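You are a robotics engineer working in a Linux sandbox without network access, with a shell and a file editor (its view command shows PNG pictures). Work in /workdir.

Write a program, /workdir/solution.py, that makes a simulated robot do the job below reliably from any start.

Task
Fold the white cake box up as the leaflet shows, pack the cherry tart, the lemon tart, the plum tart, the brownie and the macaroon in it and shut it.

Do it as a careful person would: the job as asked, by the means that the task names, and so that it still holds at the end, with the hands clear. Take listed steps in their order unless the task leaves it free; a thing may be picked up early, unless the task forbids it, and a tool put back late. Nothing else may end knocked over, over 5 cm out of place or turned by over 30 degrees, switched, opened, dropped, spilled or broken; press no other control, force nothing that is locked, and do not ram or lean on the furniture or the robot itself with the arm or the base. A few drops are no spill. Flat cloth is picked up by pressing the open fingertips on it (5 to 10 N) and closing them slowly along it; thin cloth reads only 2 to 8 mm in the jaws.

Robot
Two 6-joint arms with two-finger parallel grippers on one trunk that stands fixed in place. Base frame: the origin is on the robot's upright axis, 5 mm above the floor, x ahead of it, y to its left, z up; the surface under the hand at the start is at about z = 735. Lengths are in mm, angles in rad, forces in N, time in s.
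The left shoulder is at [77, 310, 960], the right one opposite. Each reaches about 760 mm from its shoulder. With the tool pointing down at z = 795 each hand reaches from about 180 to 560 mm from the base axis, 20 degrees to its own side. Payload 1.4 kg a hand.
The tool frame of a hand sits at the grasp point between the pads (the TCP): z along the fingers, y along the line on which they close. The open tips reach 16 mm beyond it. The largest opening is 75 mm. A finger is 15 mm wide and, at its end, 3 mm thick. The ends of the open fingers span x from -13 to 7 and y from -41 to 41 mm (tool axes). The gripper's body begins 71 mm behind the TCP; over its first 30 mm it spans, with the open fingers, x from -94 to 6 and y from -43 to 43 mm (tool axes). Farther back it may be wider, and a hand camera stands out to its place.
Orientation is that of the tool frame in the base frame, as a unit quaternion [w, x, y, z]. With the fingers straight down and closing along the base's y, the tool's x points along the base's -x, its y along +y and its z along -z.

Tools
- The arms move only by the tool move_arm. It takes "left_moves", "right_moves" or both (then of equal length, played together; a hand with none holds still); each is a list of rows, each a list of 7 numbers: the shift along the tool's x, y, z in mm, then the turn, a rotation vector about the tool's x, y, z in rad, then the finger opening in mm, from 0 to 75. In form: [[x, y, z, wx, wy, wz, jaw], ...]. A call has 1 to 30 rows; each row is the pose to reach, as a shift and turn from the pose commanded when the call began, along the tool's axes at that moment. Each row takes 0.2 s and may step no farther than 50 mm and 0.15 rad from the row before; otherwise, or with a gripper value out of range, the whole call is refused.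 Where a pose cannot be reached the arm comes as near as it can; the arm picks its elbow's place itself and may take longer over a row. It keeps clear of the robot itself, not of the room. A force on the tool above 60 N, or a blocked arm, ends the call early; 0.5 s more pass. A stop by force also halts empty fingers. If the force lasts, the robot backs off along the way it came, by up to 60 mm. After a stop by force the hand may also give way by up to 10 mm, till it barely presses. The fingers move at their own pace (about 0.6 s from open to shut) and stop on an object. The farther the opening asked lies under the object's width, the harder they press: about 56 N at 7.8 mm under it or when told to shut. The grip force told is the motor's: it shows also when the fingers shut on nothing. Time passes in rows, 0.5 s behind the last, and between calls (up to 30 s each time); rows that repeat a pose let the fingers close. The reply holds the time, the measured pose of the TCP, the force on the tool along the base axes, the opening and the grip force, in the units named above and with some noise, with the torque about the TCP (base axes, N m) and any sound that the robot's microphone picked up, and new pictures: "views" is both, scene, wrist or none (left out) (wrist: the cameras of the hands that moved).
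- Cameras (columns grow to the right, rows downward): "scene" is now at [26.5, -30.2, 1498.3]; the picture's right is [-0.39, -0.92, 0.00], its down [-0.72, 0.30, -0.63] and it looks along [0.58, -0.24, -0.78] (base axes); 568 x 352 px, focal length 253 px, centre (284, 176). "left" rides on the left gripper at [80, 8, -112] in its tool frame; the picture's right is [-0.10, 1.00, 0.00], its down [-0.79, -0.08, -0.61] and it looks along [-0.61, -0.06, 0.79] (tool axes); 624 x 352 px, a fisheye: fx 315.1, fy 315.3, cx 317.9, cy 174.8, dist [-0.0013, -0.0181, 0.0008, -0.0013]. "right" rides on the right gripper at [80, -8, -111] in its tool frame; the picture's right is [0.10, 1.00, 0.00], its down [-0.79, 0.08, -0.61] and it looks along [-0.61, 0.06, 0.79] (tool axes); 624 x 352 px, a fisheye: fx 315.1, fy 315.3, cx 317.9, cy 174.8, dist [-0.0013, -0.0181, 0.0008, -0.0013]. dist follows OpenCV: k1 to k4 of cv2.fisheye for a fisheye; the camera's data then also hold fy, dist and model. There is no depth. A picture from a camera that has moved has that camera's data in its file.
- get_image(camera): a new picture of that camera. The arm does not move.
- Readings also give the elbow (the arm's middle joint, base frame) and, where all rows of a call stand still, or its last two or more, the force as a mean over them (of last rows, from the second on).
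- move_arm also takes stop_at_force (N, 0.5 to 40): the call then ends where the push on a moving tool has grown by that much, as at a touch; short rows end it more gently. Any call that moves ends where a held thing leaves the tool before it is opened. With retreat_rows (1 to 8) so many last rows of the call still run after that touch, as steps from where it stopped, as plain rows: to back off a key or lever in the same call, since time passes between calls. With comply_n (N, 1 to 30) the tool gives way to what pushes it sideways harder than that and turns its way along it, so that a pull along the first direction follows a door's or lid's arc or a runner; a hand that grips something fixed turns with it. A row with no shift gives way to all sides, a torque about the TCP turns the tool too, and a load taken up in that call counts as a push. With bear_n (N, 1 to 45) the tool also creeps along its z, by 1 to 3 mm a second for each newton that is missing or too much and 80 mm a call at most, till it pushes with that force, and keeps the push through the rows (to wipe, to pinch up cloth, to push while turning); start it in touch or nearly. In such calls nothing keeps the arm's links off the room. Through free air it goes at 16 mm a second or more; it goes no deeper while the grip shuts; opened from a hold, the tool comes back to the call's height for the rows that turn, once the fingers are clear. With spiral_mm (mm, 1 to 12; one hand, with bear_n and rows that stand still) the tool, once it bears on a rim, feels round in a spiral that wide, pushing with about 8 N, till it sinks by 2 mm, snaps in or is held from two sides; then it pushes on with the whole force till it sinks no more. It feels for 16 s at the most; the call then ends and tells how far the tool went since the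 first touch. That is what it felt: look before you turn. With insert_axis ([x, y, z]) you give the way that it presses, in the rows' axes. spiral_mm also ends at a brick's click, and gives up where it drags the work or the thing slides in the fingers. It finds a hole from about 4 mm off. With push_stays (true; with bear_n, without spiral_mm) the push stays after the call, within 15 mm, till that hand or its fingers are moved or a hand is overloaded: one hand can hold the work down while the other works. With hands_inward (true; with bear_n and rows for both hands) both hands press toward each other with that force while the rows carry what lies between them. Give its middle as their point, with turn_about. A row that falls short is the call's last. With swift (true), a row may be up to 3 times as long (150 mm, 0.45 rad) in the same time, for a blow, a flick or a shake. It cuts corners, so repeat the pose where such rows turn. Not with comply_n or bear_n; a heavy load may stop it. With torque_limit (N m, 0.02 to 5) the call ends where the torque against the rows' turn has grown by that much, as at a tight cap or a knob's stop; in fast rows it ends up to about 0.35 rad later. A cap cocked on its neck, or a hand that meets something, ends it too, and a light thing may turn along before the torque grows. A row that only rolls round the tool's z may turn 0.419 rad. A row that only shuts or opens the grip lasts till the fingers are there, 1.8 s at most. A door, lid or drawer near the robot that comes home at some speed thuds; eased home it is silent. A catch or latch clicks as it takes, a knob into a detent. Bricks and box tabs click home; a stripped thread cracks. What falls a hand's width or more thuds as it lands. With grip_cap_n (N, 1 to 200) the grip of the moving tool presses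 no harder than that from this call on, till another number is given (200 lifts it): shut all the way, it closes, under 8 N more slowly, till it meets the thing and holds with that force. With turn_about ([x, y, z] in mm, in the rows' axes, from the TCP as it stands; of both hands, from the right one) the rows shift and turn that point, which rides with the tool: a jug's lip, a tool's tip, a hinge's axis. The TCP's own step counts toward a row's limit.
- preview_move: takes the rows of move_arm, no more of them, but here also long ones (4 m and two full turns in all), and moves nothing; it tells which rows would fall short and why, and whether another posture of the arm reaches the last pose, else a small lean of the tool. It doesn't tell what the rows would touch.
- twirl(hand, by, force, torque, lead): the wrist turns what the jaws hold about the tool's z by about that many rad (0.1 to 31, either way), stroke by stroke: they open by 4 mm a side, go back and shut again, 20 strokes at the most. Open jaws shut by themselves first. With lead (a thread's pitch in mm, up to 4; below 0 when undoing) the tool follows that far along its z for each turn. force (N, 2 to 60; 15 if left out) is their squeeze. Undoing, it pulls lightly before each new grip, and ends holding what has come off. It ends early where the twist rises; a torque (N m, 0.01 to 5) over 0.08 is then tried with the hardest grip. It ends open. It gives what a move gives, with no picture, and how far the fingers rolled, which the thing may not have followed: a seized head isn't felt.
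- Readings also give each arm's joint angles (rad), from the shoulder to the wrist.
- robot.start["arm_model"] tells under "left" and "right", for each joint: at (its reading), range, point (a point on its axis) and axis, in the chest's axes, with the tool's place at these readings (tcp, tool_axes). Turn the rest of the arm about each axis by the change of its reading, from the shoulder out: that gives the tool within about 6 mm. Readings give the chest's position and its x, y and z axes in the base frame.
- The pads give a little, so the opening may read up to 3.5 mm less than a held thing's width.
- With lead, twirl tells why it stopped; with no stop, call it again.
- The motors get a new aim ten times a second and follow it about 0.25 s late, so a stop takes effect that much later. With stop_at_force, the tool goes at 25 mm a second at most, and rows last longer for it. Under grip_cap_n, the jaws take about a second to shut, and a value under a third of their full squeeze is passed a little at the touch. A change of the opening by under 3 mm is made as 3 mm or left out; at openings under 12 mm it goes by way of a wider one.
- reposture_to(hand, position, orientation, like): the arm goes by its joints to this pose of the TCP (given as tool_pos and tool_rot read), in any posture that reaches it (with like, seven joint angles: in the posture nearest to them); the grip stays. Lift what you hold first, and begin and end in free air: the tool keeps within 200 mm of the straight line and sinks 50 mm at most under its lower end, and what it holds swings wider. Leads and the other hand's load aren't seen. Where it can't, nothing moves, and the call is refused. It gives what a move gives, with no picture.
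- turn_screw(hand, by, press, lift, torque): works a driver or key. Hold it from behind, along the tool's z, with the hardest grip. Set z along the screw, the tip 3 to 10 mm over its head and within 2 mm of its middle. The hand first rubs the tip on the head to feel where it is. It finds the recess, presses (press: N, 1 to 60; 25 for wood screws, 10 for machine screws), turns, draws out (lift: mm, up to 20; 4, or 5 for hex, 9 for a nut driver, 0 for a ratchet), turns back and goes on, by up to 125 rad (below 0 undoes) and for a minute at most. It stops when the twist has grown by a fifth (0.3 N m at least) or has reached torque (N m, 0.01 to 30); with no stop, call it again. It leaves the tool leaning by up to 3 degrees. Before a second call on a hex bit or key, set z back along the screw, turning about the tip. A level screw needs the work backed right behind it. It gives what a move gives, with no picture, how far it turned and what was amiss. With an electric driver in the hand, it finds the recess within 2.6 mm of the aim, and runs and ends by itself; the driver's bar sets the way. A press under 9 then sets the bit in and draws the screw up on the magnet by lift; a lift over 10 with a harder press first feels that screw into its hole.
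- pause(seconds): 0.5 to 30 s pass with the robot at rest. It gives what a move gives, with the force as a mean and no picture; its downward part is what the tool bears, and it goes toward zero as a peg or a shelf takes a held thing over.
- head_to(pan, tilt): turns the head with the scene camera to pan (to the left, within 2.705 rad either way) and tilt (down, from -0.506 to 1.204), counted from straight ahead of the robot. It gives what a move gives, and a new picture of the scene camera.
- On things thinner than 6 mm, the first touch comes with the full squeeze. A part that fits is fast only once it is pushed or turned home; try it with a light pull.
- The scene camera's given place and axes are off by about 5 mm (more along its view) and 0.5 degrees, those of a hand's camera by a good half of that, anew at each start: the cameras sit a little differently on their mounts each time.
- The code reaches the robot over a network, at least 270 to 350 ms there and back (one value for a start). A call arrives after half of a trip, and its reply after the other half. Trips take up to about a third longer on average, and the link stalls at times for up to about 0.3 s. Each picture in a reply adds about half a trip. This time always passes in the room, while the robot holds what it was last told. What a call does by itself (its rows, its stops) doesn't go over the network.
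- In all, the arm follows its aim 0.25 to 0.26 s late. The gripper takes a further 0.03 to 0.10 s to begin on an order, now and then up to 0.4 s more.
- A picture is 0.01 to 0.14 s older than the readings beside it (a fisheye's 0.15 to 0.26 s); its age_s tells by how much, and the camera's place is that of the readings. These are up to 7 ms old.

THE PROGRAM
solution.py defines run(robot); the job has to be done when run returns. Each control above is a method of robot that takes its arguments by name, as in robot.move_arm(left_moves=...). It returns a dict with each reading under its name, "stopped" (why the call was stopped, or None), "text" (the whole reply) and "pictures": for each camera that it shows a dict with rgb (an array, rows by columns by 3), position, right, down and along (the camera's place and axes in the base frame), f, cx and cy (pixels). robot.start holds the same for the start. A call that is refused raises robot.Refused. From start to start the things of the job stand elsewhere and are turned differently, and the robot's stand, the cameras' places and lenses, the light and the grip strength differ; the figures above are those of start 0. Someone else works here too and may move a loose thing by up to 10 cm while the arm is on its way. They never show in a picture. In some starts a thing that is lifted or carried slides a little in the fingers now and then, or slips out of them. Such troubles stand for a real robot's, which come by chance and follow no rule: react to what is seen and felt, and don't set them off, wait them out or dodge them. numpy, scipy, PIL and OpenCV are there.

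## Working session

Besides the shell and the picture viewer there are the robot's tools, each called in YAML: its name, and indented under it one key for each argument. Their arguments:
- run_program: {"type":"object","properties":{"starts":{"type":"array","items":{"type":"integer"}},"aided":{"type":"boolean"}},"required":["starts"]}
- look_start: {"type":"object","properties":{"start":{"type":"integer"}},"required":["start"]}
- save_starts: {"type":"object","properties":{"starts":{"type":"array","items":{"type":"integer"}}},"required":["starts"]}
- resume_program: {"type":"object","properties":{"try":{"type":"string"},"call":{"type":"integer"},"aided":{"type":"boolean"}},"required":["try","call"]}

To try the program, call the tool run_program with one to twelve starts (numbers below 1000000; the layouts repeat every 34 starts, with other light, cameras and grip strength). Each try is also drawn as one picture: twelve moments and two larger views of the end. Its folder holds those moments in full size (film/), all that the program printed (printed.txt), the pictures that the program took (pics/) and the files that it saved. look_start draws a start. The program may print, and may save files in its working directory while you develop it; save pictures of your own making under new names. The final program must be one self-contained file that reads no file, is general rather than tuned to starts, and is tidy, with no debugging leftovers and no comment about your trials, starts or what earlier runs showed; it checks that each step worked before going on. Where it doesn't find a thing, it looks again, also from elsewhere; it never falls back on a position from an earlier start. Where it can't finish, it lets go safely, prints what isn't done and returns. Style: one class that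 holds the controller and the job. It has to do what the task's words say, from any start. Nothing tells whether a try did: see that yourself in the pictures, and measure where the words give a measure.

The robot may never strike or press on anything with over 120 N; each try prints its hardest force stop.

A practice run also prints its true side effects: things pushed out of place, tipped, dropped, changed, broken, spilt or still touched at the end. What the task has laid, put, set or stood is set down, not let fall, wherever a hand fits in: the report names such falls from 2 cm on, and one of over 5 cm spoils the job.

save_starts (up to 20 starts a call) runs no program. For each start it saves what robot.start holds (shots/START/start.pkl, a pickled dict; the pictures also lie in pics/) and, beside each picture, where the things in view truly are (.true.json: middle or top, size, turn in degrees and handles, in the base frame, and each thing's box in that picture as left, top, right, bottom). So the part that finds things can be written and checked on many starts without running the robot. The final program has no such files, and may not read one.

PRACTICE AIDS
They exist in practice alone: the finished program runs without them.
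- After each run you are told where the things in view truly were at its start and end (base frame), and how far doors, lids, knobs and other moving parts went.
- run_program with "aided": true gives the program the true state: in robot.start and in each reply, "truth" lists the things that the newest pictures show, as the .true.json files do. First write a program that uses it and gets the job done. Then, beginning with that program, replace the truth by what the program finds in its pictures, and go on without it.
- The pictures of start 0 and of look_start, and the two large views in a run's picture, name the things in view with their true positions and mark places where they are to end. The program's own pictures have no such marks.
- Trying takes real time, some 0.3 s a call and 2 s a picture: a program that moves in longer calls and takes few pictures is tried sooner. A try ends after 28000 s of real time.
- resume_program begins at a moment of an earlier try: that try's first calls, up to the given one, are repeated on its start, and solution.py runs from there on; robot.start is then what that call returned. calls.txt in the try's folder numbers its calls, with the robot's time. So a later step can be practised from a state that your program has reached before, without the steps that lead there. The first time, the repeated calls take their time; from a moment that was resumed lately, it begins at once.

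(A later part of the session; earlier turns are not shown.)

```bash
cd /workdir; grep -H "force on the tool" runs/1[3-7]*/notes.txt | sed 's/runs.//; s/.notes.txt//; s/stopped in //; s/the force on the tool passed its limit//' | cut -c1-100; cat dev/p7_shut.py; sed -n 168,328p dev/p1_arm.py
```

```text
131_start13:126 !! row 14 (left hand):  at 60 level_inner_wall
131_start13:126 FAIL a move ended early (row 14 (left hand):  at 60 N (the reading ['double_wall:142
145_start26:129 !! row 9 (left hand):  at 60  roll_down
145_start26:129 FAIL a move ended early (row 9 (left hand):  at 60 N (the readings ['double_wall:144
148_start104:122 !! row 15 (left hand):  at 60 level_inner_wall
148_start104:122 FAIL a move ended early (row 15 (left hand):  at 60 N (the reading ['double_wall:14
148_start108: 85 !! row 11 (right hand):  at 6 prise
148_start108: 85 FAIL a move ended early (row 11 (right hand):  at 61 N (the readin ['<lambda>:2100'
162_start121:111 !! row 24 (left hand):  at 60 draw
162_start121:111 FAIL a move ended early (row 24 (left hand):  at 60 N (the reading ['make_room:2258
165_start122:211 !! row 11 (left hand):  at 60 roll_down
165_start122:211 FAIL a move ended early (row 11 (left hand):  at 60 N (the reading ['double_wall:15
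167_start108:135 !! row 7 (left hand):  at 316 park
167_start124:107 !! row 4 (left hand):  at 60  park
167_start125:155 !! row 15 (left hand):  at 60 level_inner_wall
167_start125:155 FAIL a move ended early (row 15 (left hand):  at 60 N (the reading ['double_wall:15
168_start133:140 !! row 13 (left hand):  at 75 roll_down
168_start133:140 FAIL a move ended early (row 13 (left hand):  at 75 N (the reading ['double_wall:15
168_start134:127 !! row 15 (left hand):  at 60 level_inner_wall
168_start134:127 FAIL a move ended early (row 15 (left hand):  at 60 N (the reading ['double_wall:15
168_start135: 12 !! row 18 (right hand):  at 6 draw
168_start135: 12 FAIL a move ended early (row 18 (right hand):  at 60 N (the readin ['draw_board:235
168_start136:137 !! row 15 (left hand):  at 60 level_inner_wall
168_start136:137 FAIL a move ended early (row 15 (left hand):  at 60 N (the reading ['double_wall:15
169_start134:122 !! row 17 (left hand):  at 60 roll_down
169_start134:122 FAIL a move ended early (row 17 (left hand):  at 60 N (the reading ['double_wall:15
169_start139:137 !! row 17 (left hand):  at 60 roll_down
169_start139:137 FAIL a move ended early (row 17 (left hand):  at 60 N (the reading ['double_wall:15
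169_start143:140 !! row 17 (left hand):  at 60 roll_down
169_start143:140 FAIL a move ended early (row 17 (left hand):  at 60 N (the reading ['double_wall:15
169_start145: 68 !! row 6 (right hand):  at 60 bend
169_start145: 68 FAIL a move ended early (row 6 (right hand):  at 60 N (the reading ['<lambda>:2230'
175_start150:142 !! row 13 (left hand):  at 60 roll_down

    # ------------------------------------------------------------------ shutting

    def behind(self, stance, point, lean=60, force=(0, 0), finger=1):
        """The lower (1) or upper (-1) fingertip of a wide open hand at a point (out, up) from the back crease."""
        return self.fingertip(self.crease('back'), stance, point, -lean, 75, force, finger * 37.5)

    def before(self, stance, point):
        """The tip of a shut hand at a point (out, up) from the front crease."""
        return self.fingertip(self.crease('front'), stance, point, -45, 0)

    def tucking(self, stance, point, force=(0, 0)):
        """The outer fingertip at a point (out, up) from the front crease, the inner one placed to keep the lid down."""
        return self.fingertip(self.crease('front'), stance, point, -28, 36, force, 18)

    def on_lid(self, stance, height, jaw, press=0.):
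        """The inner fingertip at a height over the front of the lid, the outer one clear of it."""
        return self.fingertip(self.crease('front'), stance, (-46, height), -10, jaw, (0, -press), -jaw / 2)

    def lid_ways(self, stance):
        """The upper finger swings the lid over while the lower one comes to stand behind the box; the hand leaves."""
        at = partial(self.behind, stance)
        arc = finer([(190, np.clip(self.angle('back') + .8 * self.angle('lid') - 8, 23, 62)), (170, 62), (80, 90)], 5)
        swing = [self.behind(stance._replace(pitch=stance.pitch + 14), polar(*arc[0]) + [45, z], finger=-1) for z in (25, 0)]
        swing += [at(polar(*point), finger=-1) for point in arc]
        swing += [at((18, 8), force=(-1.5, 0)), at((2, 5), force=(-2, -1.5)), at((2, 2), force=(-2, -4))._replace(speed=30),
                  at((2, 2), force=(-2, -18)), at((2, 2), 50, (-2, -18))]
        return swing, [at((2, 2), 52), at((20, 30), 55), at((50, 90), 50), at((90, 130), 45)]

    def shut_stances(self):
        """Stances at the front and at the back of the box, for when the board is empty."""
        points, chosen = np.vstack([self.scenery['standing'], self.scenery['board'] - 20 * UP]), {}

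        def front_ways(front):
            return [self.before(front, (12, 24)), self.before(front, (35, 130)),
                    self.tucking(front, (-20, 165)), self.tucking(front, (-15, 46)), self.on_lid(front, 39, 70), self.on_lid(front, 80, 70)]

        def room(rear):
            swing, leave = self.lid_ways(rear)
            least = self.room('right', [*swing[::3], swing[-1], leave[-1]], points)
            if least > 0:
                own, chosen[rear] = self.roomiest(self.stances(['left'], [0], (8, 18, 28, 0)),
                                                  lambda front: self.room('left', front_ways(front), points, swing[-1]))
                least = min(least, own)
            return least

        least, rear = self.roomiest(self.stances(['right'], [0], (12, 0, 22, 28)), room)
        return least, (chosen.get(rear), rear)

    def on_flap(self, distance, off=0.):
        """The point (out, up) from the front crease that lies off the flap's outer face, at a distance from its crease."""
        point = [0, PANELS['flap'][1][1] + distance, -off]
        return apply(inverse(self.crease('front')) @ self.box() @ self.panel_poses()['flap'], point)[1:]

    def tucking_tips(self):
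        """Where (out, up) from the front crease the left hand's inner and outer fingertip are."""
        both = TIP + np.outer([-.5, .5], [0, self.goal['left'].jaw, 0])
        return np.array(sorted(apply(inverse(self.crease('front')) @ self.tool('left'), both)[:, 1:].tolist()))

    def tuck(self, stance):
        """One finger bends the flap in behind the front wall, while the other keeps the lid down."""
        at, lid = partial(self.tucking, stance), partial(self.on_lid, stance)
        over = np.maximum(self.on_flap(21, 25), self.on_flap(0))
        down = [at(point, force) for point, force in (((-14, 112), (-.5, -.6)), ((-13, 85), (-2, -.8))) if point[1] < over[1] - 28]
        self.move(left=[at((35, over[1])), at(over), at(self.on_flap(21)), *down], speed=60)
        for push in range(3, 9):
            reply = self.move(left=[at((-16, 66), (-push, -.8))], speed=40, hold=3, views='both')
            self.loosen(8, 2, back=(86, 2), lid=(78, 3), flap=(88, 12))
            self.see(reply)
            root = self.on_flap(0)
            if (root + LENGTH['flap'] * unit(self.tucking_tips()[1] - root))[0] < -11.5:
                break
        else:
            raise Trouble('the flap did not bend far enough')
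        for press in np.arange(2, 8, 1.2):
            self.move(left=[at((-13, 45), (-push, -press))], speed=30, hold=3)
            if self.tucking_tips()[0, 1] < 63.5:
                break
        else:
            raise Trouble('the flap did not go in behind the front wall')
        self.move(left=[lid(60, 36, 1.5), *[lid(60, 70, 1.5)] * 3], speed=50)

    def press_lid(self, stance):
        """The finger on the lid presses it home, and rises for a look; again if it was not felt to go right down."""
        lid = partial(self.on_lid, stance, jaw=70)
        for again in range(3):
            if again:
                self.move(left=[lid(130), lid(70)], speed=80)
            for press in (6, 9):
                self.move(left=[lid(39, press=press)], speed=50, hold=3)
                height = self.tucking_tips()[0, 1]
                if height < 42:
                    break
            self.loosen(6, 2, back=(87, 2), lid=(95, 2), flap=(84, 5))
            self.see(self.move(left=[lid(39), lid(130), self.before(stance, (60, 130))], speed=70, hold=6, views='both'), 'lid')
            if height < 44 or not self.lid_level(14):
                break
        if not self.lid_level(9):
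            raise Trouble('the lid did not go right down')

    def bring_down(self, front, rear):
        """One hand swings the lid over and stops the box; the other tucks the flap in."""
        at = partial(self.before, front)
        self.park(*HANDS)
        self.hover('right', lambda: self.lid_ways(rear)[0][0], 'scene')
        self.hover('left', lambda: at((25, 60)))
        stop, (swing, leave) = [at((25, 60)), at((12, 24)), at((2, 24))], self.lid_ways(rear)
        self.move(left=stop, speed=60, hold=1)
        try:
            self.move(right=swing, speed=60, hold=2)
            self.loosen(6, 2, back=(90, 2), lid=(65, 5))
            self.see(self.move(left=[at((10, 26)), at((38, 70)), at((35, 130))], speed=80, hold=2, views='both'))
            self.tuck(front)
            self.press_lid(front)
        except Trouble:
            self.loosen(40, 8, back=(47, 6), lid=(SET * (self.angle('lid') - FLEX), 10), flap=(58, 8))
            self.move(left=[self.tucking(front, (45, 150))._replace(jaw=70.), at((60, 110)), *stop], speed=80)
            self.move(right=swing[::-1], speed=60)
            raise
        self.loosen(back=(87, 2), lid=(95, 2))
        self.see(self.move(right=leave, left=[self.goal['left']], speed=80, hold=8, views='both'), 'back', 'lid')

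    def lid_level(self, within=5):
        return self.angle('back') > 80 and abs(self.angle('back') + self.angle('lid') - 182) < within

    def pastries_show(self, reply):
        """Whether the head sees most of the pastries in or about the box."""
        view = self.views(reply['pictures'])[0]
        places = np.insert(apply(self.box(), list(product(*[range(-96, 97, 8)] * 2, [CARD]))), 3, 0, 1)
        return sum(self.spot(view, kind, places)[0] > .25 for kind in self.packed) > len(PASTRIES) / 2

    def shut(self, choice):
        """Brings the lid down, if it is not, and sees with both hands away that it lies level and hides the pastries."""
        if not self.lid_level():
            self.bring_down(*choice)
        self.park(*HANDS)
        if not self.lid_level() or self.pastries_show(self.call('get_image', camera='scene')):
            self.loosen(back=(52, 8), lid=(48, 8), flap=(55, 10))
            raise Trouble('the lid does not stay down')

    # ------------------------------------------------------------------ keeping clear

    @staticmethod
    def skin_points():
        """Points all over the flat blank, for each panel."""
        skin = {}
        for name, (_, _, _, outline) in PANELS.items():
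            low, high = np.min(outline, 0) + .5, np.max(outline, 0) - .5
            grid = np.stack(np.meshgrid(*(np.linspace(a, b, int((b - a) / 11) + 2) for a, b in zip(low, high))), -1)
            grid = grid.reshape(-1, 2)[inside(outline, grid.reshape(-1, 2))]
            skin[name] = np.c_[grid, np.full(len(grid), CARD / 2)]
        return skin

    def box_points(self, x=None):
        box = self.box(x)
        return np.vstack([apply(box @ M, self.skin[name]) for name, M in self.panel_poses(x).items()])

    def arm_points(self, hand, way=None):
        """Points all over a hand and points along its arm's links: as they are now, or at a waypoint."""
        q = self.joints(hand) if way is None else self.solve(hand, way.pose, leeway=.1)
        tool, _, joints = self.forward(hand, q + self.x[OFFSETS[hand]])
        finger = FILLED[0] + [0, (way or self.goal[hand]).jaw / 2, 0]
        return (apply(tool, np.vstack([finger, finger * [1, -1, 1], *FILLED[1:]])),
                np.linspace(joints[1:4], joints[2:5], 6).reshape(-1, 3))

    def off_trunk(self, hand, way):
        """How far from the trunk the hand is commanded at a waypoint."""
        q = self.solve(hand, way.pose, leeway=.1)
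        if q is None:
            return -1000.
        x, y, z = (apply(self.forward(hand, self.sprung(hand, q, way.push))[0], np.vstack(self.hand_parts(way.jaw))) - self.chest).T
        return np.max([x - 178, np.minimum(z + 50, x - 110), np.abs(y) - 470], 0).min()

    def clearance(self, hand, way, points, other=None):
        """How far a hand and its arm stay from the points, the trunk and the other arm (at a waypoint, if given)."""
        to_trunk = self.off_trunk(hand, way)
        if to_trunk < -100:
            return to_trunk
        other_parts, other_links = self.arm_points(OTHER[hand], other)
        local = apply(inverse(way.pose), np.vstack([points, other_parts]))
        local = local[np.abs(local - [0, 0, -87]).max(1) < 170]
        finger = np.c_[local[:, 0], np.abs(local[:, 1]) - way.jaw / 2, local[:, 2]]
        room = [(own @ hull[:, :3].T + hull[:, 3]).max(1).min(initial=60)
                for own, hull in zip([finger] + [local] * len(BODY), self.hulls)]
        parts, links = self.arm_points(hand, way)
        high = points[points[:, 2] > links[:, 2].min() - 110]
        room += [cdist(links, high).min(initial=110) - 50, cdist(links, other_links).min() - 100,
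                 cdist(links, other_parts).min() - 55, cdist(parts, other_links).min() - 55]
        return min(to_trunk, *room)

    def ease(self, hand, way):
        """How far a waypoint lies inside the arm's reach, roughly in mm."""
        q = self.solve(hand, way.pose)
        if q is None:
            return -1000.
        both = np.array([q, self.sprung(hand, q, way.push)])
        to_stretch = 516 * (1 - np.cos((both[:, 2].min() - .24) / 2))
        to_stops = np.minimum(both - SPAN[0], SPAN[1] - both) - [.03, .03, .03, .03, .08, .03]
        return min(1.5 * (to_stretch - 2), 300 * to_stops.min(), 23 + 130 * (MOST_GIVE - np.abs(self.give(hand, q, way.push)).max()))

    def room(self, hand, ways, points, other=None):
        """The least ease and clearance along waypoints, and table under the fingertips where they press down.

        The other hand is taken to be parked, or at the waypoint given.
        """
        least = 1000.
        for way in ways:
            least = min(least, self.ease(hand, way))
            if way.push[2] < -10:
                tips = apply(way.pose, TIP + np.outer([-.5, .5], [0, way.jaw, 0]))
                least = min(least, sample(self.table, cells(tips)[None]).min())
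            if least < 0:
                return least
        for way in ways:
            least = min(least, self.clearance(hand, way, points, other or PARKED[OTHER[hand]]))
            if least < 0:
                break
        return least

    def roomiest(self, options, room):
        """The first option with ample room (a later one after failures), else the one with the most: its room and itself."""
        best, ample = (-1000., None), 0
        for option in options:
            own = room(option)
            if own > min(best[0], AMPLE):
                best = (own, option)
            ample += own > AMPLE
            if ample > self.failures:
                break
        return best

    def obstacles(self, box=True):
        points = np.vstack([np.zeros((0, 3)), *self.scenery.values(), *([self.box_points(), self.contents()] if box else [])])
        return points[points[:, 2] > self.x[2] + 6]

    def lifted(self, hand, M, height):
        """The pose raised, and drawn in towards the shoulder as far as its reach needs."""
        inward = unit((SHOULDER[hand] - M[:3, 3]) * [1, 1, 0])
        for shift in (0, 1, -1, 2, -2, 3, 4, 6):
            raised = pose(p=height * (UP + shift * inward / 8)) @ M
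            if not height or self.ease(hand, Way(raised)) > 0:
                return raised
        return None

    def route(self, hand, target, jaw):
        """Waypoints up, across and down to the target that keep as clear of everything as can be."""
        here, points, routes = self.goal[hand], self.obstacles(), []
        tightest = min(self.clearance(hand, Way(here.pose, here.jaw), points[:0]), 0) - 5
        for level in self.x[2] + np.array([45, 90, 140, 200, 260, 320]):
            ends = [self.lifted(hand, M, max(0., level - M[2, 3])) for M in (here.pose, target)]
            a, b = (None if M is None else self.solve(hand, M, leeway=.1) for M in ends)
            if a is None or b is None:
                continue
            if min(self.clearance(hand, Way(*row[:2]), points[:0]) for row in self.rows(hand, [Way(ends[0])], 200)) < tightest:
                break
            across = [Way(nudged(self.forward(hand, q + self.x[OFFSETS[hand]])[0], self.x[SLACK[hand]]), jaw)
                      for q in np.linspace(a, b, int(np.abs(b - a).max() / .08) + 2)]
            lowest = min(apply(way.pose, np.vstack(self.hand_parts(jaw)))[:, 2].min() for way in across) - self.x[2]
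            room = min(lowest, *(self.clearance(hand, way, points) for way in across))
            routes.append((room, [Way(ends[0], here.jaw), *across[1:], Way(target, jaw, speed=120)]))
            if room > 18:
                break
        room, ways = max(routes, key=lambda route: route[0], default=(-1, None))
        if room < 0:
            raise Trouble(f'there is no clear way for the {hand} hand')
        return ways

    def travel(self, hand, target, jaw, **options):
        """Takes a hand to a pose in free air. After a stop, which shifts the arm's command, that is set anew there."""
        ways = self.route(hand, target, jaw)
        if hand in self.adrift:
            self.move(**{hand: ways})
            tool, ways = self.forward(hand, self.aim[hand])[0], ways[-1:]
            self.call('reposture_to', hand=hand, position=tool[:3, 3].tolist(), like=np.insert(self.aim[hand], 2, 0).tolist(),
                      orientation=np.roll(Rotation.from_matrix(tool[:3, :3]).as_quat(), 1).tolist())
            self.adrift.remove(hand)
        return self.move(**{hand: ways}, **options)

    def park(self, *hands):
        for hand in hands:
            if hand in self.adrift or np.abs(gap(self.goal[hand].pose, PARKED[hand].pose)).max() > .01:
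                self.travel(hand, PARKED[hand].pose, 75., grip=200)

    @staticmethod
    def downward(hand, point, roll=0., lean=0.):
        """Axes of a hand over a point: its camera turned by roll from the shoulder's side, its fingers leaning away."""
        out = unit((point - SHOULDER[hand]) * [1, 1, 0])
        across = np.cross(UP, out)
        return about(across, -lean) @ about(UP, roll) @ np.array([-out, across, -UP]).T

    def vantage(self, hand, point, distance, rolls=(0, 40, -40, 80, -80)):
        """A clear pose from which the hand's camera sees the point, just above the fingertips."""
        points = self.obstacles()
        for lean in (0, 15, -15, 30, 45, 58):
            for roll in rolls:
                R = self.downward(hand, point, roll, lean)
                M = pose(R, point - R @ ([80, 0, -112] + distance * unit([-.52, 0, 1])))
                if self.room(hand, [Way(M, 75.)], points) > 12:
                    return M
        raise Trouble(f'the {hand} camera cannot be brought to look at a place')
```

```bash
cd /workdir/dev; python3 - <<'E'
from ed import sub
sub('p0_head.py',"""
# Weights for the logarithms""","""
# How the light on a pastry may differ from that on the card, in the same terms: not at all, by sun or by shade.
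LIGHTS = [(0, 0, 0), (.04, .11, .3), (-.03, -.07, 0)]

# Weights for the logarithms""")
sub('p6_pack.py','def looks(self, view, kind):','def looks(self, view, kind, light):')
sub('p6_pack.py','(red + green + blue) / 3]).T\n','(red + green + blue) / 3]).T - light\n')
sub('p6_pack.py','''    def spot(self, view, kind, places):
        """How well a pastry shows at the best of the places (x, y, z, yaw), and that place made exact.

        A hand's picture tells the distance badly where it looks flatly, so there the places' middle counts for more.
        """
        looks, camera, expected = self.looks(view, kind), self.camera(*view[:2]), places[:, :3].mean(0)
''','''    def spot(self, view, kind, places, expected=None, light=LIGHTS[0]):
        """How well a pastry shows at the best of the places (x, y, z, yaw), and that place made exact.

        A hand's picture tells the distance badly where it looks flatly, so there an expected place counts too.
        """
        looks, camera = self.looks(view, kind, light), self.camera(*view[:2])
''')
sub('p6_pack.py','weighed = merit - ((spots - expected) @ doubt) ** 2','weighed = merit if expected is None else merit - ((spots - expected[:3]) @ doubt) ** 2')
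sub('p6_pack.py','''        return merit, best

''','''        return merit, best

    def seek(self, view, kind, places, expected=None):
        """As spot, but other lights are tried too if the pastry shows badly."""
        found = [self.spot(view, kind, places, expected)]
        if found[0][0] < .33:
            found += [self.spot(view, kind, places, expected, light) for light in LIGHTS[1:]]
        return max(found, key=lambda each: each[0])

''')
t=open('p6_pack.py').read(); a=t.index('    def find_pastries'); b=t.index('    def find_near')
t=t[:a]+'''    def open_places(self):
        """Places on the table, on the board and in the box where no pastry is known to lie."""
        level = self.x[2] + np.where(self.in_box(GRID), CARD, BOARD * self.board)
        places = np.dstack([GRID, level, 0 * level])[::2, ::2][self.table[::2, ::2] > 0]
        taken = np.vstack([self.contents(), *(self.pastry_points(*item) for item in self.loose.items())])
        return places[cdist(places[:, :2], taken[::3, :2]).min(1, initial=99) > 12]

    def find_pastries(self, view):
        """Looks all over the table for the pastries that are not yet known to be in the box."""
        self.loose = {}
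        for kind in PASTRIES:
            if kind not in self.packed:
                merit, place = self.seek(view, kind, self.open_places())
                if merit > .17:
                    self.note_pastry(kind, place)

    def search(self, kind):
        """Looks for a pastry with a hand's camera, on the board and then in the box, where the head's word will not do."""
        doubted = self.loose.pop(kind, None)
        for hand, middle in zip(HANDS, (np.r_[GRID[self.board].mean(0), self.x[2]], self.x[:3])):
            with suppress(Trouble):
                self.call_up(hand)
                reply = self.travel(hand, self.vantage(hand, middle, 260), 75., hold=2, views='wrist')
                places = self.open_places()
                merit, place = self.seek(self.views(reply['pictures'])[0], kind, places[cdist(places[:, :3], [middle])[:, 0] < 220])
                if merit > .4:
                    return self.note_pastry(kind, place)
        if doubted is not None:
            self.note_pastry(kind, doubted)

'''+t[b:]; open('p6_pack.py','w').write(t)
sub('p6_pack.py',"merit, found = self.spot(self.views({hand: reply['pictures'][hand]})[0], kind, places)","merit, found = self.seek(self.views({hand: reply['pictures'][hand]})[0], kind, places, place)")
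sub('p6_pack.py',"""        if kind in self.loose:
            hand, start, end = self.take(kind)""","""        if kind not in self.packed and (kind not in self.loose or self.failures == 2):
            self.search(kind)
        if kind in self.loose:
            hand, start, end = self.take(kind)""")
E
./mk.sh; export OMP_NUM_THREADS=1 OPENBLAS_NUM_THREADS=1; time (python3 t_sc.py 0 > /tmp/o1 2>&1 & python3 t_sc.py 1 > /tmp/o2 2>&1; wait); cat /tmp/o1 /tmp/o2; cat exp.py; cat part.sh; rm -f /tmp/*.png;  ls ../runs/176_start161/pics | grep scene.png | tr '\n' ' ' | sed 's/_scene.png//g'
```

```text
S14    c0.75/8 l0.55/7 p0.47/10 b0.44/6 m0.18/339 board [0.35, 0.47, -0.65] brownie [0.31, 0.16, -0.92]
102    c0.58/20 l0.51/19 p0.40/17 b0.43/15 m0.56/21 board [0.27, 0.32, -0.66] brownie [0.21, 0.06, -0.85]
118    c0.69/23 l0.63/23 p0.62/22 b0.49/26 m0.49/25 board [0.21, 0.27, -0.66] brownie [0.24, 0.2, -0.87]
128    c0.68/13 l0.52/15 p0.43/14 b0.43/139 m0.52/11 board [0.26, 0.23, -0.62] brownie [0.24, 0.09, -0.93]
38 [[0.6, 0.49, 0.4, 0.36, 0.39], [0.75, 0.61, 0.58, 0.46, 0.52]]
[0.27, 0.32, -0.66, 0.23, 0.08, -1.0] [0.033, 0.054, 0.086, 0.027, 0.042, 0.098] [0.027, 0.052, 0.062]
S1001  c0.35/156 l0.59/6 p0.15/192 b0.43/5 m0.60/7 board [0.24, 0.28, -0.73] brownie [0.22, 0.05, -1.19]
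S15    c0.36/168 l0.36/9 p0.16/201 b0.32/12 m0.64/8 board [0.24, 0.31, -0.73] brownie [0.25, 0.05, -1.21]
S3     c0.21/4 l0.34/5 p0.16/277 b0.38/4 m0.49/4 board [0.26, 0.35, -0.76] brownie [0.22, 0.16, -1.02]
108    c0.74/4 l0.60/6 p0.53/5 b0.35/55 m0.56/9 board [0.24, 0.27, -0.77] brownie [0.21, 0.12, -0.97]
144    c0.70/11 l0.60/11 p0.50/9 b0.33/149 m0.50/9 board [0.3, 0.29, -0.7] brownie [0.3, 0.16, -1.05]
152    c0.74/24 l0.62/23 p0.65/23 b0.47/26 m0.46/25 board [0.25, 0.31, -0.64] brownie [0.21, 0.18, -0.68]
34 [[0.36, 0.38, 0.16, 0.34, 0.43], [0.72, 0.61, 0.55, 0.42, 0.54]]
[0.26, 0.31, -0.71, 0.24, 0.08, -0.99] [0.025, 0.054, 0.074, 0.032, 0.041, 0.106] [0.021, 0.057, 0.083]
def exp(s): s.work()
#!/bin/bash
# part.sh RUN_START CALL 'from step' 'to step'
cd /workdir; (cat dev/e_part.py; echo "FROM,TO='$3','$4'") > /tmp/e_part.py; dev/mk.sh /tmp/e_part.py runs/${1%_*}_start${1#*_} $2
000 002 003 004 007 008 011 022 032 042 046 049 053 057 061 062 070 078 079 082 085 086 087 090 093 094 096 097 099 100 102 110 117 124 133 141 143 144 
real	0m29.906s
user	0m53.695s
sys	0m3.145s
```

View /workdir/runs/176_start161/film.png

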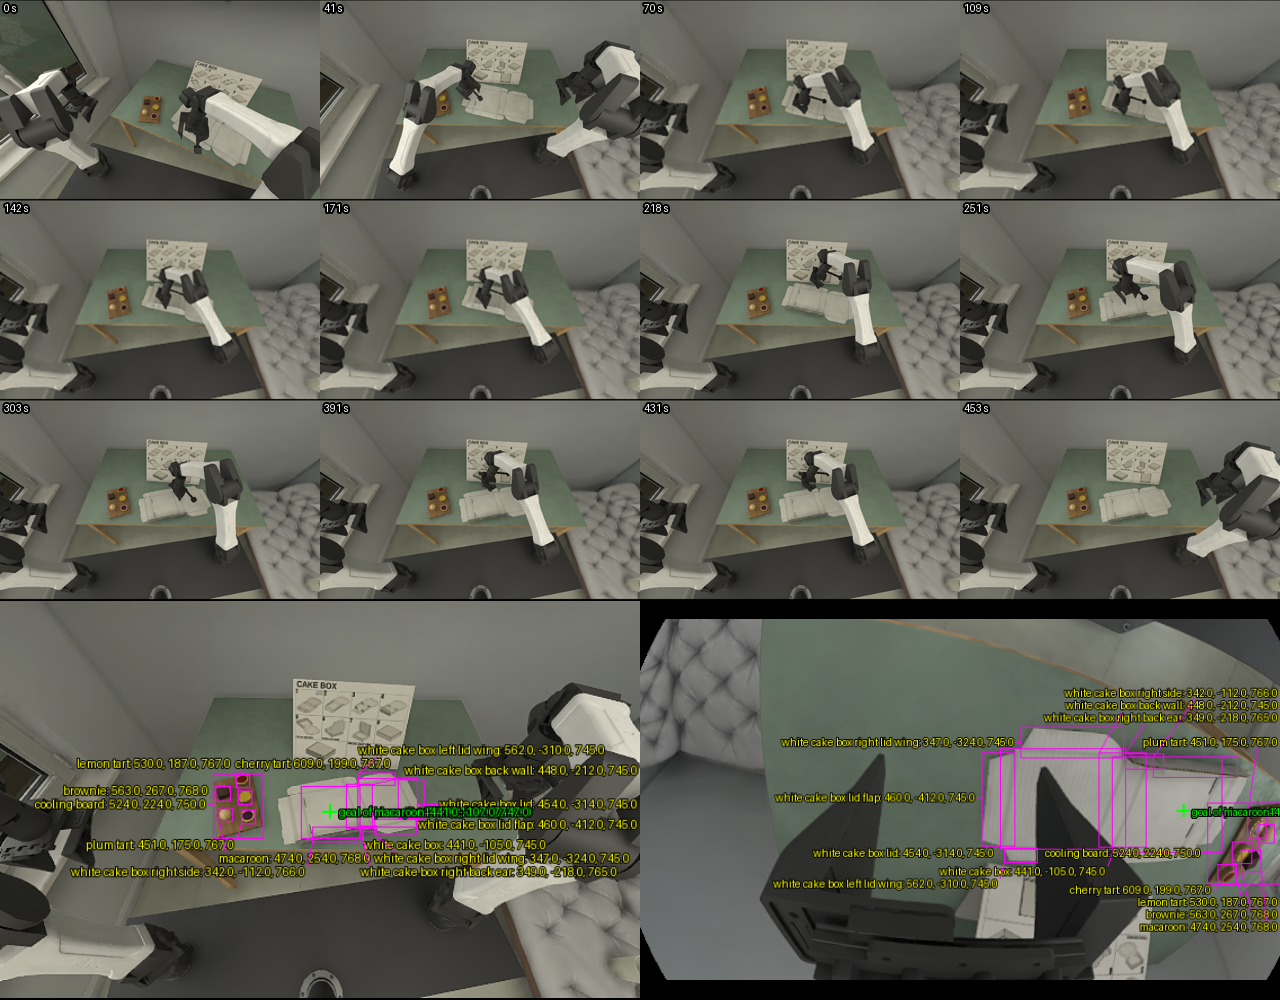

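```bash
cd /workdir/dev; python3 - <<'E'
from ed import sub
sub('p0_head.py',"""# How the light on a pastry may differ from that on the card, in the same terms: not at all, by sun or by shade.
LIGHTS = [(0, 0, 0), (.04, .11, .3), (-.03, -.07, 0)]""","""# How sunlight on a pastry, which does not fall on the card, changes its colour.
SUNLIGHT = (.04, .11, .3)""")
sub('p6_pack.py',"light=LIGHTS[0]):","light=(0, 0, 0)):")
sub('p6_pack.py','''        """As spot, but other lights are tried too if the pastry shows badly."""
        found = [self.spot(view, kind, places, expected)]
        if found[0][0] < .33:
            found += [self.spot(view, kind, places, expected, light) for light in LIGHTS[1:]]
''','''        """As spot, but a pastry that shows badly is also looked for as it would be in the sun."""
        found = [self.spot(view, kind, places, expected)]
        if found[0][0] < .3:
            found.append(self.spot(view, kind, places, expected, SUNLIGHT))
''')
E
./mk.sh; export OMP_NUM_THREADS=1 OPENBLAS_NUM_THREADS=1; (python3 t_sc.py 0 > /tmp/o1 2>&1 & python3 t_sc.py 1 > /tmp/o2 2>&1; wait); cut -c1-70 /tmp/o1 /tmp/o2; ls -d ../runs/*_start{25,59,93,127} | tail -4; ./nt.sh $(ls -d ../runs/*_start127 | tail -1 | sed 's/.*runs.//; s/start//') | grep "[A-Z][A-Z][A-Z] [A-Z]\|SLIDE\|DRAG" | cut -c1-130
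```

```text
S14    c0.75/8 l0.55/7 p0.47/10 b0.44/6 m0.18/339 board [0.35, 0.47, -
102    c0.58/20 l0.51/19 p0.40/17 b0.43/15 m0.56/21 board [0.27, 0.32,
118    c0.69/23 l0.63/23 p0.62/22 b0.49/26 m0.49/25 board [0.21, 0.27,
128    c0.68/13 l0.52/15 p0.43/14 b0.43/139 m0.52/11 board [0.26, 0.23
38 [[0.6, 0.49, 0.4, 0.36, 0.39], [0.75, 0.61, 0.58, 0.46, 0.52]]
[0.27, 0.32, -0.66, 0.23, 0.08, -1.0] [0.033, 0.054, 0.086, 0.027, 0.0
S1001  c0.35/156 l0.59/6 p0.15/192 b0.43/5 m0.60/7 board [0.24, 0.28, 
S15    c0.36/168 l0.36/9 p0.16/201 b0.32/12 m0.64/8 board [0.24, 0.31,
S3     c0.20/4 l0.34/5 p0.16/277 b0.38/4 m0.49/4 board [0.26, 0.35, -0
117    c0.69/9 l0.67/8 p0.61/8 b0.38/156 m0.58/5 board [0.24, 0.23, -0
108    c0.74/4 l0.60/6 p0.53/5 b0.32/14 m0.56/9 board [0.24, 0.27, -0.
144    c0.70/11 l0.60/11 p0.50/9 b0.33/149 m0.50/9 board [0.3, 0.29, -
152    c0.74/24 l0.62/23 p0.65/23 b0.47/26 m0.46/25 board [0.25, 0.31,
34 [[0.36, 0.38, 0.16, 0.33, 0.43], [0.72, 0.61, 0.55, 0.42, 0.54]]
[0.26, 0.31, -0.71, 0.24, 0.08, -0.99] [0.025, 0.054, 0.074, 0.032, 0.
../runs/068_start25
../runs/073_start25
../runs/134_start25
../runs/167_start127
 7 FOLD ONE SIDE UP (sideR r+1/0/12) room 36 cpu 0
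 40 FOLD THE OTHER SIDE UP (sideL r-1/50/22) room 13 cpu 0
 68 FOLD THE RIGHT BACK EAR IN ((left 0 -115 -60 38 75) r+1/0/20) room 28 cpu 0
 82 FOLD THE LEFT BACK EAR IN ((left 45 -60 -60 38 75) r-1/0/20) room 25 cpu 0
 91 FOLD THE RIGHT FRONT EAR IN ((right 0 115 90 38 75) l-1/0/20) room 36 cpu 0
100 SLIDE [492.4 -131.8 159. ] -> [430. -100. 185.]
104 FOLD THE LEFT FRONT EAR IN ((right 0 60 90 38 75) l+1/0/30) room 9 cpu 8
112 CREASE THE TOP OF THE FRONT WALL r+1/0/12 room 32 cpu 0
125 CREASE THE TOP OF THE FRONT WALL r+1/0/12 room 39 cpu 0
137 FOLD THE FRONT WALL UP r+1/0/0 room 47 cpu 0
144 ROLL THE INNER WALL OVER AND LOCK ITS TABS (r+1/-50/12 l+1/45/0) room 7 cpu 1
156 SLIDE [429.4 -171.5 181.3] -> [475. -225. 161.]
160 ROLL THE INNER WALL OVER AND LOCK ITS TABS (r+1/50/12 l+1/-45/24) room 9 cpu 19
180 ROLL THE INNER WALL OVER AND LOCK ITS TABS (r+1/50/12 l+1/-45/24) room 14 cpu 1
201 ROLL THE INNER WALL OVER AND LOCK ITS TABS (r+1/50/12 l+1/-45/24) room 11 cpu 1ls: cannot access '../runs/*_start59': No such file or directory
ls: cannot access '../runs/*_start93': No such file or directory
```

```bash
cd /workdir/dev; python3 - <<'E'
from ed import sub
sub('p6_pack.py',"if found[0][0] < .3:","if found[0][0] < .22:")
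sub('p6_pack.py',"or self.failures == 2):\n            self.search","or self.failures > 1):\n            self.search")
E
./mk.sh; cat > t_x.py <<'E'
from ov import *
import time
from functools import partial
L=load('167_start127'); s,r,e=at(L,41); print(s.x[S.PLACE],s.angle('sideR'),s.angle('sideL'))
s.aim={h:s.solve(h,S.PARKED[h].pose) for h in S.HANDS}
pts=s.obstacles(box=False)
for pl in ([441,-105,184],[415,-100,184],[400,-100,177],[400,-150,177],[415,-150,169],[430,-200,169],[430,-100,169],[400,-50,185],[430,-200,185]):
    s.x[S.PLACE]=np.array(pl)*[1,1,np.pi/180]; t=time.time(); ro,c=s.tip_stances('sideL')
    best=[]
    for most in (45,32):
        o=[]
        for st in s.stances(['left'],(40,0),(0,15,28,-20)):
            take,swing,_=s.tip_ways('sideL','sideR',st,most); o.append(s.room('left',[take[0],*swing[::3]],pts))
        best.append(round(max(o)))
    holds=[S.Hold('right',*(np.array((-96.5,50))-S.polar(5.5,h)),h,p,0) for p in(38,25,12) for h in (120,150,90)]
    print(pl,np.round(s.footing(s.x[None,S.PLACE])).ravel(),round(ro),S.short(c[1]) if c[1] else '',best,[round(s.room('right',[s.holding(h,0,24)],pts)) for h in holds],round(time.time()-t,1))
E
python3 t_x.py
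```

```text
[ 489.  -140.9    2.7] 82.82050027870955 2.127825371444633e-05
[441, -105, 184] [18. 27. 13.] -1000  [-1000, -1000] [-1000, -1000, 41, 10, -1000, 46, 30, -1000, 43] 0.7
[415, -100, 184] [ 45.  -2. -17.] 35 (sideR l-1/40/28 32) [-1000, 23] [-1, -1000, 41, 35, -1000, 47, 46, -1000, 47] 0.7
[400, -100, 177] [ 58.  -8. -17.] 6 (sideR l-1/40/28 32) [-1000, 6] [34, -1000, 42, 48, -1000, 48, 48, -1000, 48] 0.8
[400, -150, 177] [79.  4. -9.] -1000  [-1000, -1000] [-3, -1000, 41, 40, -1000, 49, 49, -1000, 49] 0.7
[415, -150, 169] [89. 25. -9.] -1000  [-1000, -1] [34, -1000, 42, 47, -1000, 49, 49, -1000, 48] 0.7
[430, -200, 169] [63. 50. 18.] -1000  [-1000, -1000] [-3, -1000, 41, 28, -1000, 48, 42, -1000, 48] 0.7
[430, -100, 169] [52. 32. -2.] -1000  [-1000, -1000] [34, -1000, 43, 44, -1000, 47, 47, -1000, 47] 0.7
[400, -50, 185] [ -2. -26. -42.] 23 (sideR l-1/40/28 38) [-13, 60] [17, -1000, 42, 45, -1000, 47, 47, -1000, 47] 0.6
[430, -200, 185] [17. 32. 16.] -1000  [-1000, -1000] [-1000, -1000, 34, -1000, -1000, 43, 4, -1000, 47] 0.7
```

```bash
cd /workdir/dev; cat e_part.py; cat > e_half.py <<'E'
def exp(s):
    all_=s.steps; s.steps=lambda: all_()
    s.survey()
    try: s.draw_board()
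    except Trouble as t: s.failed('draw',t)
    steps=s.steps()
    while 'wing' not in steps[0].what and s.attempt(steps): steps.pop(0)
E
./mk.sh dev/e_half.py
```

```text
def exp(s):
    steps=CakeBoxPacker.steps(s); names=[t.what for t in steps]
    a=[i for i,n in enumerate(names) if FROM in n][0]; b=[i for i,n in enumerate(names) if TO in n][0]
    for i in range(a,b+1):
        if not s.attempt(steps[i:]): break
```

run_program:
  starts: [160,161,150,133,134,139,143,152,154,136]
  aided: true

```text
start 160: the program ran to its end; ended at 613 s after 139 calls; force stops 0; side effects: none; picture: runs/178_start160/film.png
truly, at the start (base frame, mm): white cake box middle [458.0, -119.0, 751.0], turned 168.0 degrees; cherry tart middle [326.0, 176.0, 773.0], turned -88.0 degrees; white cake box inside top [458.0, -120.0, 753.0], turned 168.0 degrees; lemon tart middle [324.0, 256.0, 773.0], turned -51.0 degrees; plum tart middle [322.0, 336.0, 773.0], turned -14.0 degrees; brownie middle [400.0, 214.0, 774.0], turned -80.0 degrees; macaroon middle [398.0, 304.0, 774.0], turned -88.0 degrees; cooling board middle [361.0, 257.0, 756.0], turned 2.0 degrees; white cake box right side middle [344.0, -94.0, 751.0], turned to 0.0 degrees (shut 90.0, open 0.0); white cake box right front ear middle [367.0, 12.0, 751.0], turned to 0.0 degrees (shut 90.0, open 0.0); white cake box right back ear middle [322.0, -198.0, 751.0], turned to 0.0 degrees (shut 90.0, open 0.0); white cake box front wall middle [481.0, -14.0, 751.0], turned to -0.0 degrees (shut 90.0, open 0.0); white cake box wall top middle [486.0, 10.0, 751.0], turned to -0.0 degrees (shut 90.0, open 0.0); white cake box inner wall middle [490.0, 33.0, 751.0], turned to 0.0 degrees (shut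 90.0, open 0.0); white cake box back wall middle [436.0, -223.0, 751.0], turned to -0.0 degrees (shut 90.0, open 0.0); white cake box right lid wing middle [309.0, -303.0, 751.0], turned to 0.0 degrees (shut 90.0, open 0.0)
truly, at the end (base frame, mm): white cake box middle [417.0, -98.0, 751.0], turned -165.0 degrees; cherry tart middle [326.0, 176.0, 773.0], turned -88.0 degrees; white cake box inside top [417.0, -100.0, 753.0], turned -165.0 degrees; lemon tart middle [324.0, 256.0, 773.0], turned -51.0 degrees; plum tart middle [322.0, 336.0, 773.0], turned -14.0 degrees; brownie middle [400.0, 214.0, 774.0], turned -80.0 degrees; macaroon middle [398.0, 304.0, 774.0], turned -88.0 degrees; white cake box wall top middle [396.0, -17.0, 792.0], turned to 90.7 degrees (shut 90.0, open 0.0); white cake box inner wall middle [397.0, -21.0, 772.0], turned to 88.3 degrees (shut 90.0, open 0.0); white cake box front wall middle [395.0, -14.0, 772.0], turned to 89.3 degrees (shut 90.0, open 0.0); white cake box right front ear middle [327.0, -35.0, 772.0], turned to 89.5 degrees (shut 90.0, open 0.0); white cake box right side middle [323.0, -123.0, 772.0], turned to 89.1 degrees (shut 90.0, open 0.0); white cake box left side middle [510.0, -74.0, 772.0], turned to 89.1 degrees (shut 90.0, open 0.0); white cake box left back ear middle [509.0, -161.0, 772.0], turned to 89.2 degrees (shut 90.0, open 0.0); white cake box right back ear middle [367.0, -198.0, 772.0], turned to 88.5 degrees (shut 90.0, open 0.0); white cake box back wall middle [444.0, -202.0, 751.0], turned to -0.0 degrees (shut 90.0, open 0.0)
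truly, parts that move: white cake box right side turns from 90 (shut) to 0 (open) degrees: 0 at the start, 0 to 142.4 on the way, 89.1 at the end; white cake box right front ear turns from 90 (shut) to 0 (open) degrees: 0 at the start, -17.6 to 146.7 on the way, 89.5 at the end; white cake box right back ear turns from 90 (shut) to 0 (open) degrees: 0 at the start, -17.6 to 172 on the way, 88.5 at the end; white cake box front wall turns from 90 (shut) to 0 (open) degrees: -0 at the start, -0.1 to 91.5 on the way, 89.3 at the end; white cake box wall top turns from 90 (shut) to 0 (open) degrees: -0 at the start, -0 to 124.1 on the way, 90.7 at the end; white cake box inner wall turns from 90 (shut) to 0 (open) degrees: 0 at the start, -1.2 to 105.5 on the way, 88.3 at the end; white cake box back wall turns from 90 (shut) to 0 (open) degrees: -0 at the start, -0.2 to -0 on the way, -0 at the end; white cake box right lid wing turns from 90 (shut) to 0 (open) degrees: 0 at the start, 0 to 0 on the way, 0 at the end

start 161: the program ran to its end; ended at 1081 s after 243 calls; force stops 0; side effects: none; picture: runs/178_start161/film.png
truly, at the start (base frame, mm): white cake box middle [487.0, -136.0, 745.0], turned 157.0 degrees; cherry tart middle [609.0, 199.0, 767.0], turned 9.0 degrees; white cake box inside top [486.0, -137.0, 747.0], turned 157.0 degrees; lemon tart middle [530.0, 187.0, 767.0], turned 46.0 degrees; plum tart middle [451.0, 175.0, 767.0], turned 83.0 degrees; brownie middle [563.0, 267.0, 768.0], turned 17.0 degrees; macaroon middle [474.0, 254.0, 768.0], turned 9.0 degrees; white cake box right side middle [379.0, -90.0, 745.0], turned to 0.0 degrees (shut 90.0, open 0.0); white cake box right back ear middle [338.0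, -189.0, 745.0], turned to 0.0 degrees (shut 90.0, open 0.0); white cake box right front ear middle [421.0, 10.0, 745.0], turned to 0.0 degrees (shut 90.0, open 0.0); white cake box right lid wing middle [306.0, -290.0, 745.0], turned to 0.0 degrees (shut 90.0, open 0.0); white cake box back wall middle [446.0, -235.0, 745.0], turned to -0.0 degrees (shut 90.0, open 0.0); white cake box front wall middle [528.0, -37.0, 745.0], turned to -0.0 degrees (shut 90.0, open 0.0); white cake box wall top middle [538.0, -15.0, 745.0], turned to -0.0 degrees (shut 90.0, open 0.0); white cake box inner wall middle [547.0, 7.0, 745.0], turned to 0.0 degrees (shut 90.0, open 0.0); white cake box lid middle [407.0, -329.0, 745.0], turned to 0.0 degrees (shut 90.0, open 0.0)
truly, at the end (base frame, mm): white cake box middle [470.0, -171.0, 745.0], turned 170.0 degrees; cherry tart middle [609.0, 199.0, 767.0], turned 9.0 degrees; white cake box inside top [470.0, -173.0, 747.0], turned 170.0 degrees; lemon tart middle [530.0, 187.0, 767.0], turned 46.0 degrees; plum tart middle [451.0, 175.0, 767.0], turned 83.0 degrees; brownie middle [563.0, 267.0, 768.0], turned 17.0 degrees; macaroon middle [474.0, 254.0, 768.0], turned 9.0 degrees; white cake box wall top middle [484.0, -89.0, 786.0], turned to 90.5 degrees (shut 90.0, open 0.0); white cake box inner wall middle [483.0, -93.0, 766.0], turned to 88.5 degrees (shut 90.0, open 0.0); white cake box front wall middle [485.0, -86.0, 766.0], turned to 89.3 degrees (shut 90.0, open 0.0); white cake box right front ear middle [414.0, -77.0, 766.0], turned to 89.5 degrees (shut 90.0, open 0.0); white cake box right side middle [375.0, -155.0, 766.0], turned to 89.0 degrees (shut 90.0, open 0.0); white cake box left side middle [566.0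, -187.0, 766.0], turned to 89.0 degrees (shut 90.0, open 0.0); white cake box right back ear middle [384.0, -242.0, 766.0], turned to 88.9 degrees (shut 90.0, open 0.0); white cake box left back ear middle [529.0, -266.0, 766.0], turned to 89.2 degrees (shut 90.0, open 0.0); white cake box back wall middle [452.0, -277.0, 745.0], turned to 0.0 degrees (shut 90.0, open 0.0)
truly, parts that move: white cake box right side turns from 90 (shut) to 0 (open) degrees: 0 at the start, 0 to 138.6 on the way, 89 at the end; white cake box right back ear turns from 90 (shut) to 0 (open) degrees: 0 at the start, -9.1 to 172 on the way, 88.9 at the end; white cake box right front ear turns from 90 (shut) to 0 (open) degrees: 0 at the start, -9.1 to 149.4 on the way, 89.5 at the end; white cake box right lid wing turns from 90 (shut) to 0 (open) degrees: 0 at the start, 0 to 0 on the way, 0 at the end; white cake box back wall turns from 90 (shut) to 0 (open) degrees: -0 at the start, -1.5 to 3 on the way, 0 at the end; white cake box front wall turns from 90 (shut) to 0 (open) degrees: -0 at the start, -0.3 to 91.5 on the way, 89.3 at the end; white cake box wall top turns from 90 (shut) to 0 (open) degrees: -0 at the start, -0 to 121.7 on the way, 90.5 at the end; white cake box inner wall turns from 90 (shut) to 0 (open) degrees: 0 at the start, -1 to 111.4 on the way, 88.5 at the end

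start 150: the program ran to its end; ended at 1780 s after 351 calls; force stops 0; side effects: none; picture: runs/178_start150/film.png
truly, at the start (base frame, mm): white cake box middle [394.0, -280.0, 737.0], turned 165.0 degrees; cherry tart middle [428.0, 33.0, 758.0], turned -72.0 degrees; white cake box inside top [394.0, -282.0, 739.0], turned 165.0 degrees; lemon tart middle [405.0, 109.0, 758.0], turned -35.0 degrees; plum tart middle [381.0, 186.0, 758.0], turned 2.0 degrees; brownie middle [489.0, 89.0, 759.0], turned -64.0 degrees; macaroon middle [462.0, 175.0, 760.0], turned -72.0 degrees; white cake box right front ear middle [309.0, -145.0, 737.0], turned to -0.0 degrees (shut 90.0, open 0.0); white cake box right side middle [281.0, -250.0, 737.0], turned to -0.0 degrees (shut 90.0, open 0.0); white cake box front wall middle [422.0, -177.0, 737.0], turned to -0.1 degrees (shut 90.0, open 0.0); white cake box wall top middle [428.0, -154.0, 737.0], turned to 0.0 degrees (shut 90.0, open 0.0); white cake box inner wall middle [434.0, -131.0, 737.0], turned to 0.0 degrees (shut 90.0, open 0.0); white cake box right back ear middle [254.0, -353.0, 737.0], turned to 0.0 degrees (shut 90.0, open 0.0); white cake box back wall middle [366.0, -384.0, 737.0], turned to -0.0 degrees (shut 90.0, open 0.0); white cake box left front ear middle [535.0, -206.0, 737.0], turned to -0.0 degrees (shut 90.0, open 0.0); white cake box left side middle [507.0, -311.0, 737.0], turned to -0.0 degrees (shut 90.0, open 0.0)
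truly, at the end (base frame, mm): white cake box middle [344.0, -259.0, 737.0], turned -171.0 degrees; cherry tart middle [428.0, 33.0, 758.0], turned -72.0 degrees; white cake box inside top [345.0, -260.0, 739.0], turned -171.0 degrees; lemon tart middle [405.0, 109.0, 758.0], turned -35.0 degrees; plum tart middle [381.0, 186.0, 758.0], turned 2.0 degrees; brownie middle [489.0, 89.0, 759.0], turned -64.0 degrees; macaroon middle [462.0, 175.0, 760.0], turned -72.0 degrees; white cake box right lid wing middle [272.0, -485.0, 737.0], turned to 0.0 degrees (shut 90.0, open 0.0); white cake box right back ear middle [283.0, -353.0, 760.0], turned to 88.6 degrees (shut 90.0, open 0.0); white cake box lid middle [378.0, -465.0, 737.0], turned to 0.0 degrees (shut 90.0, open 0.0); white cake box back wall middle [362.0, -364.0, 737.0], turned to -0.0 degrees (shut 90.0, open 0.0); white cake box lid flap middle [394.0, -561.0, 737.0], turned to 0.0 degrees (shut 90.0, open 0.0); white cake box right side middle [247.0, -274.0, 758.0], turned to 82.7 degrees (shut 90.0, open 0.0); white cake box left back ear middle [432.0, -329.0, 759.0], turned to 89.6 degrees (shut 90.0, open 0.0); white cake box left lid wing middle [485.0, -451.0, 737.0], turned to 0.0 degrees (shut 90.0, open 0.0); white cake box left side middle [442.0, -243.0, 758.0], turned to 84.8 degrees (shut 90.0, open 0.0)
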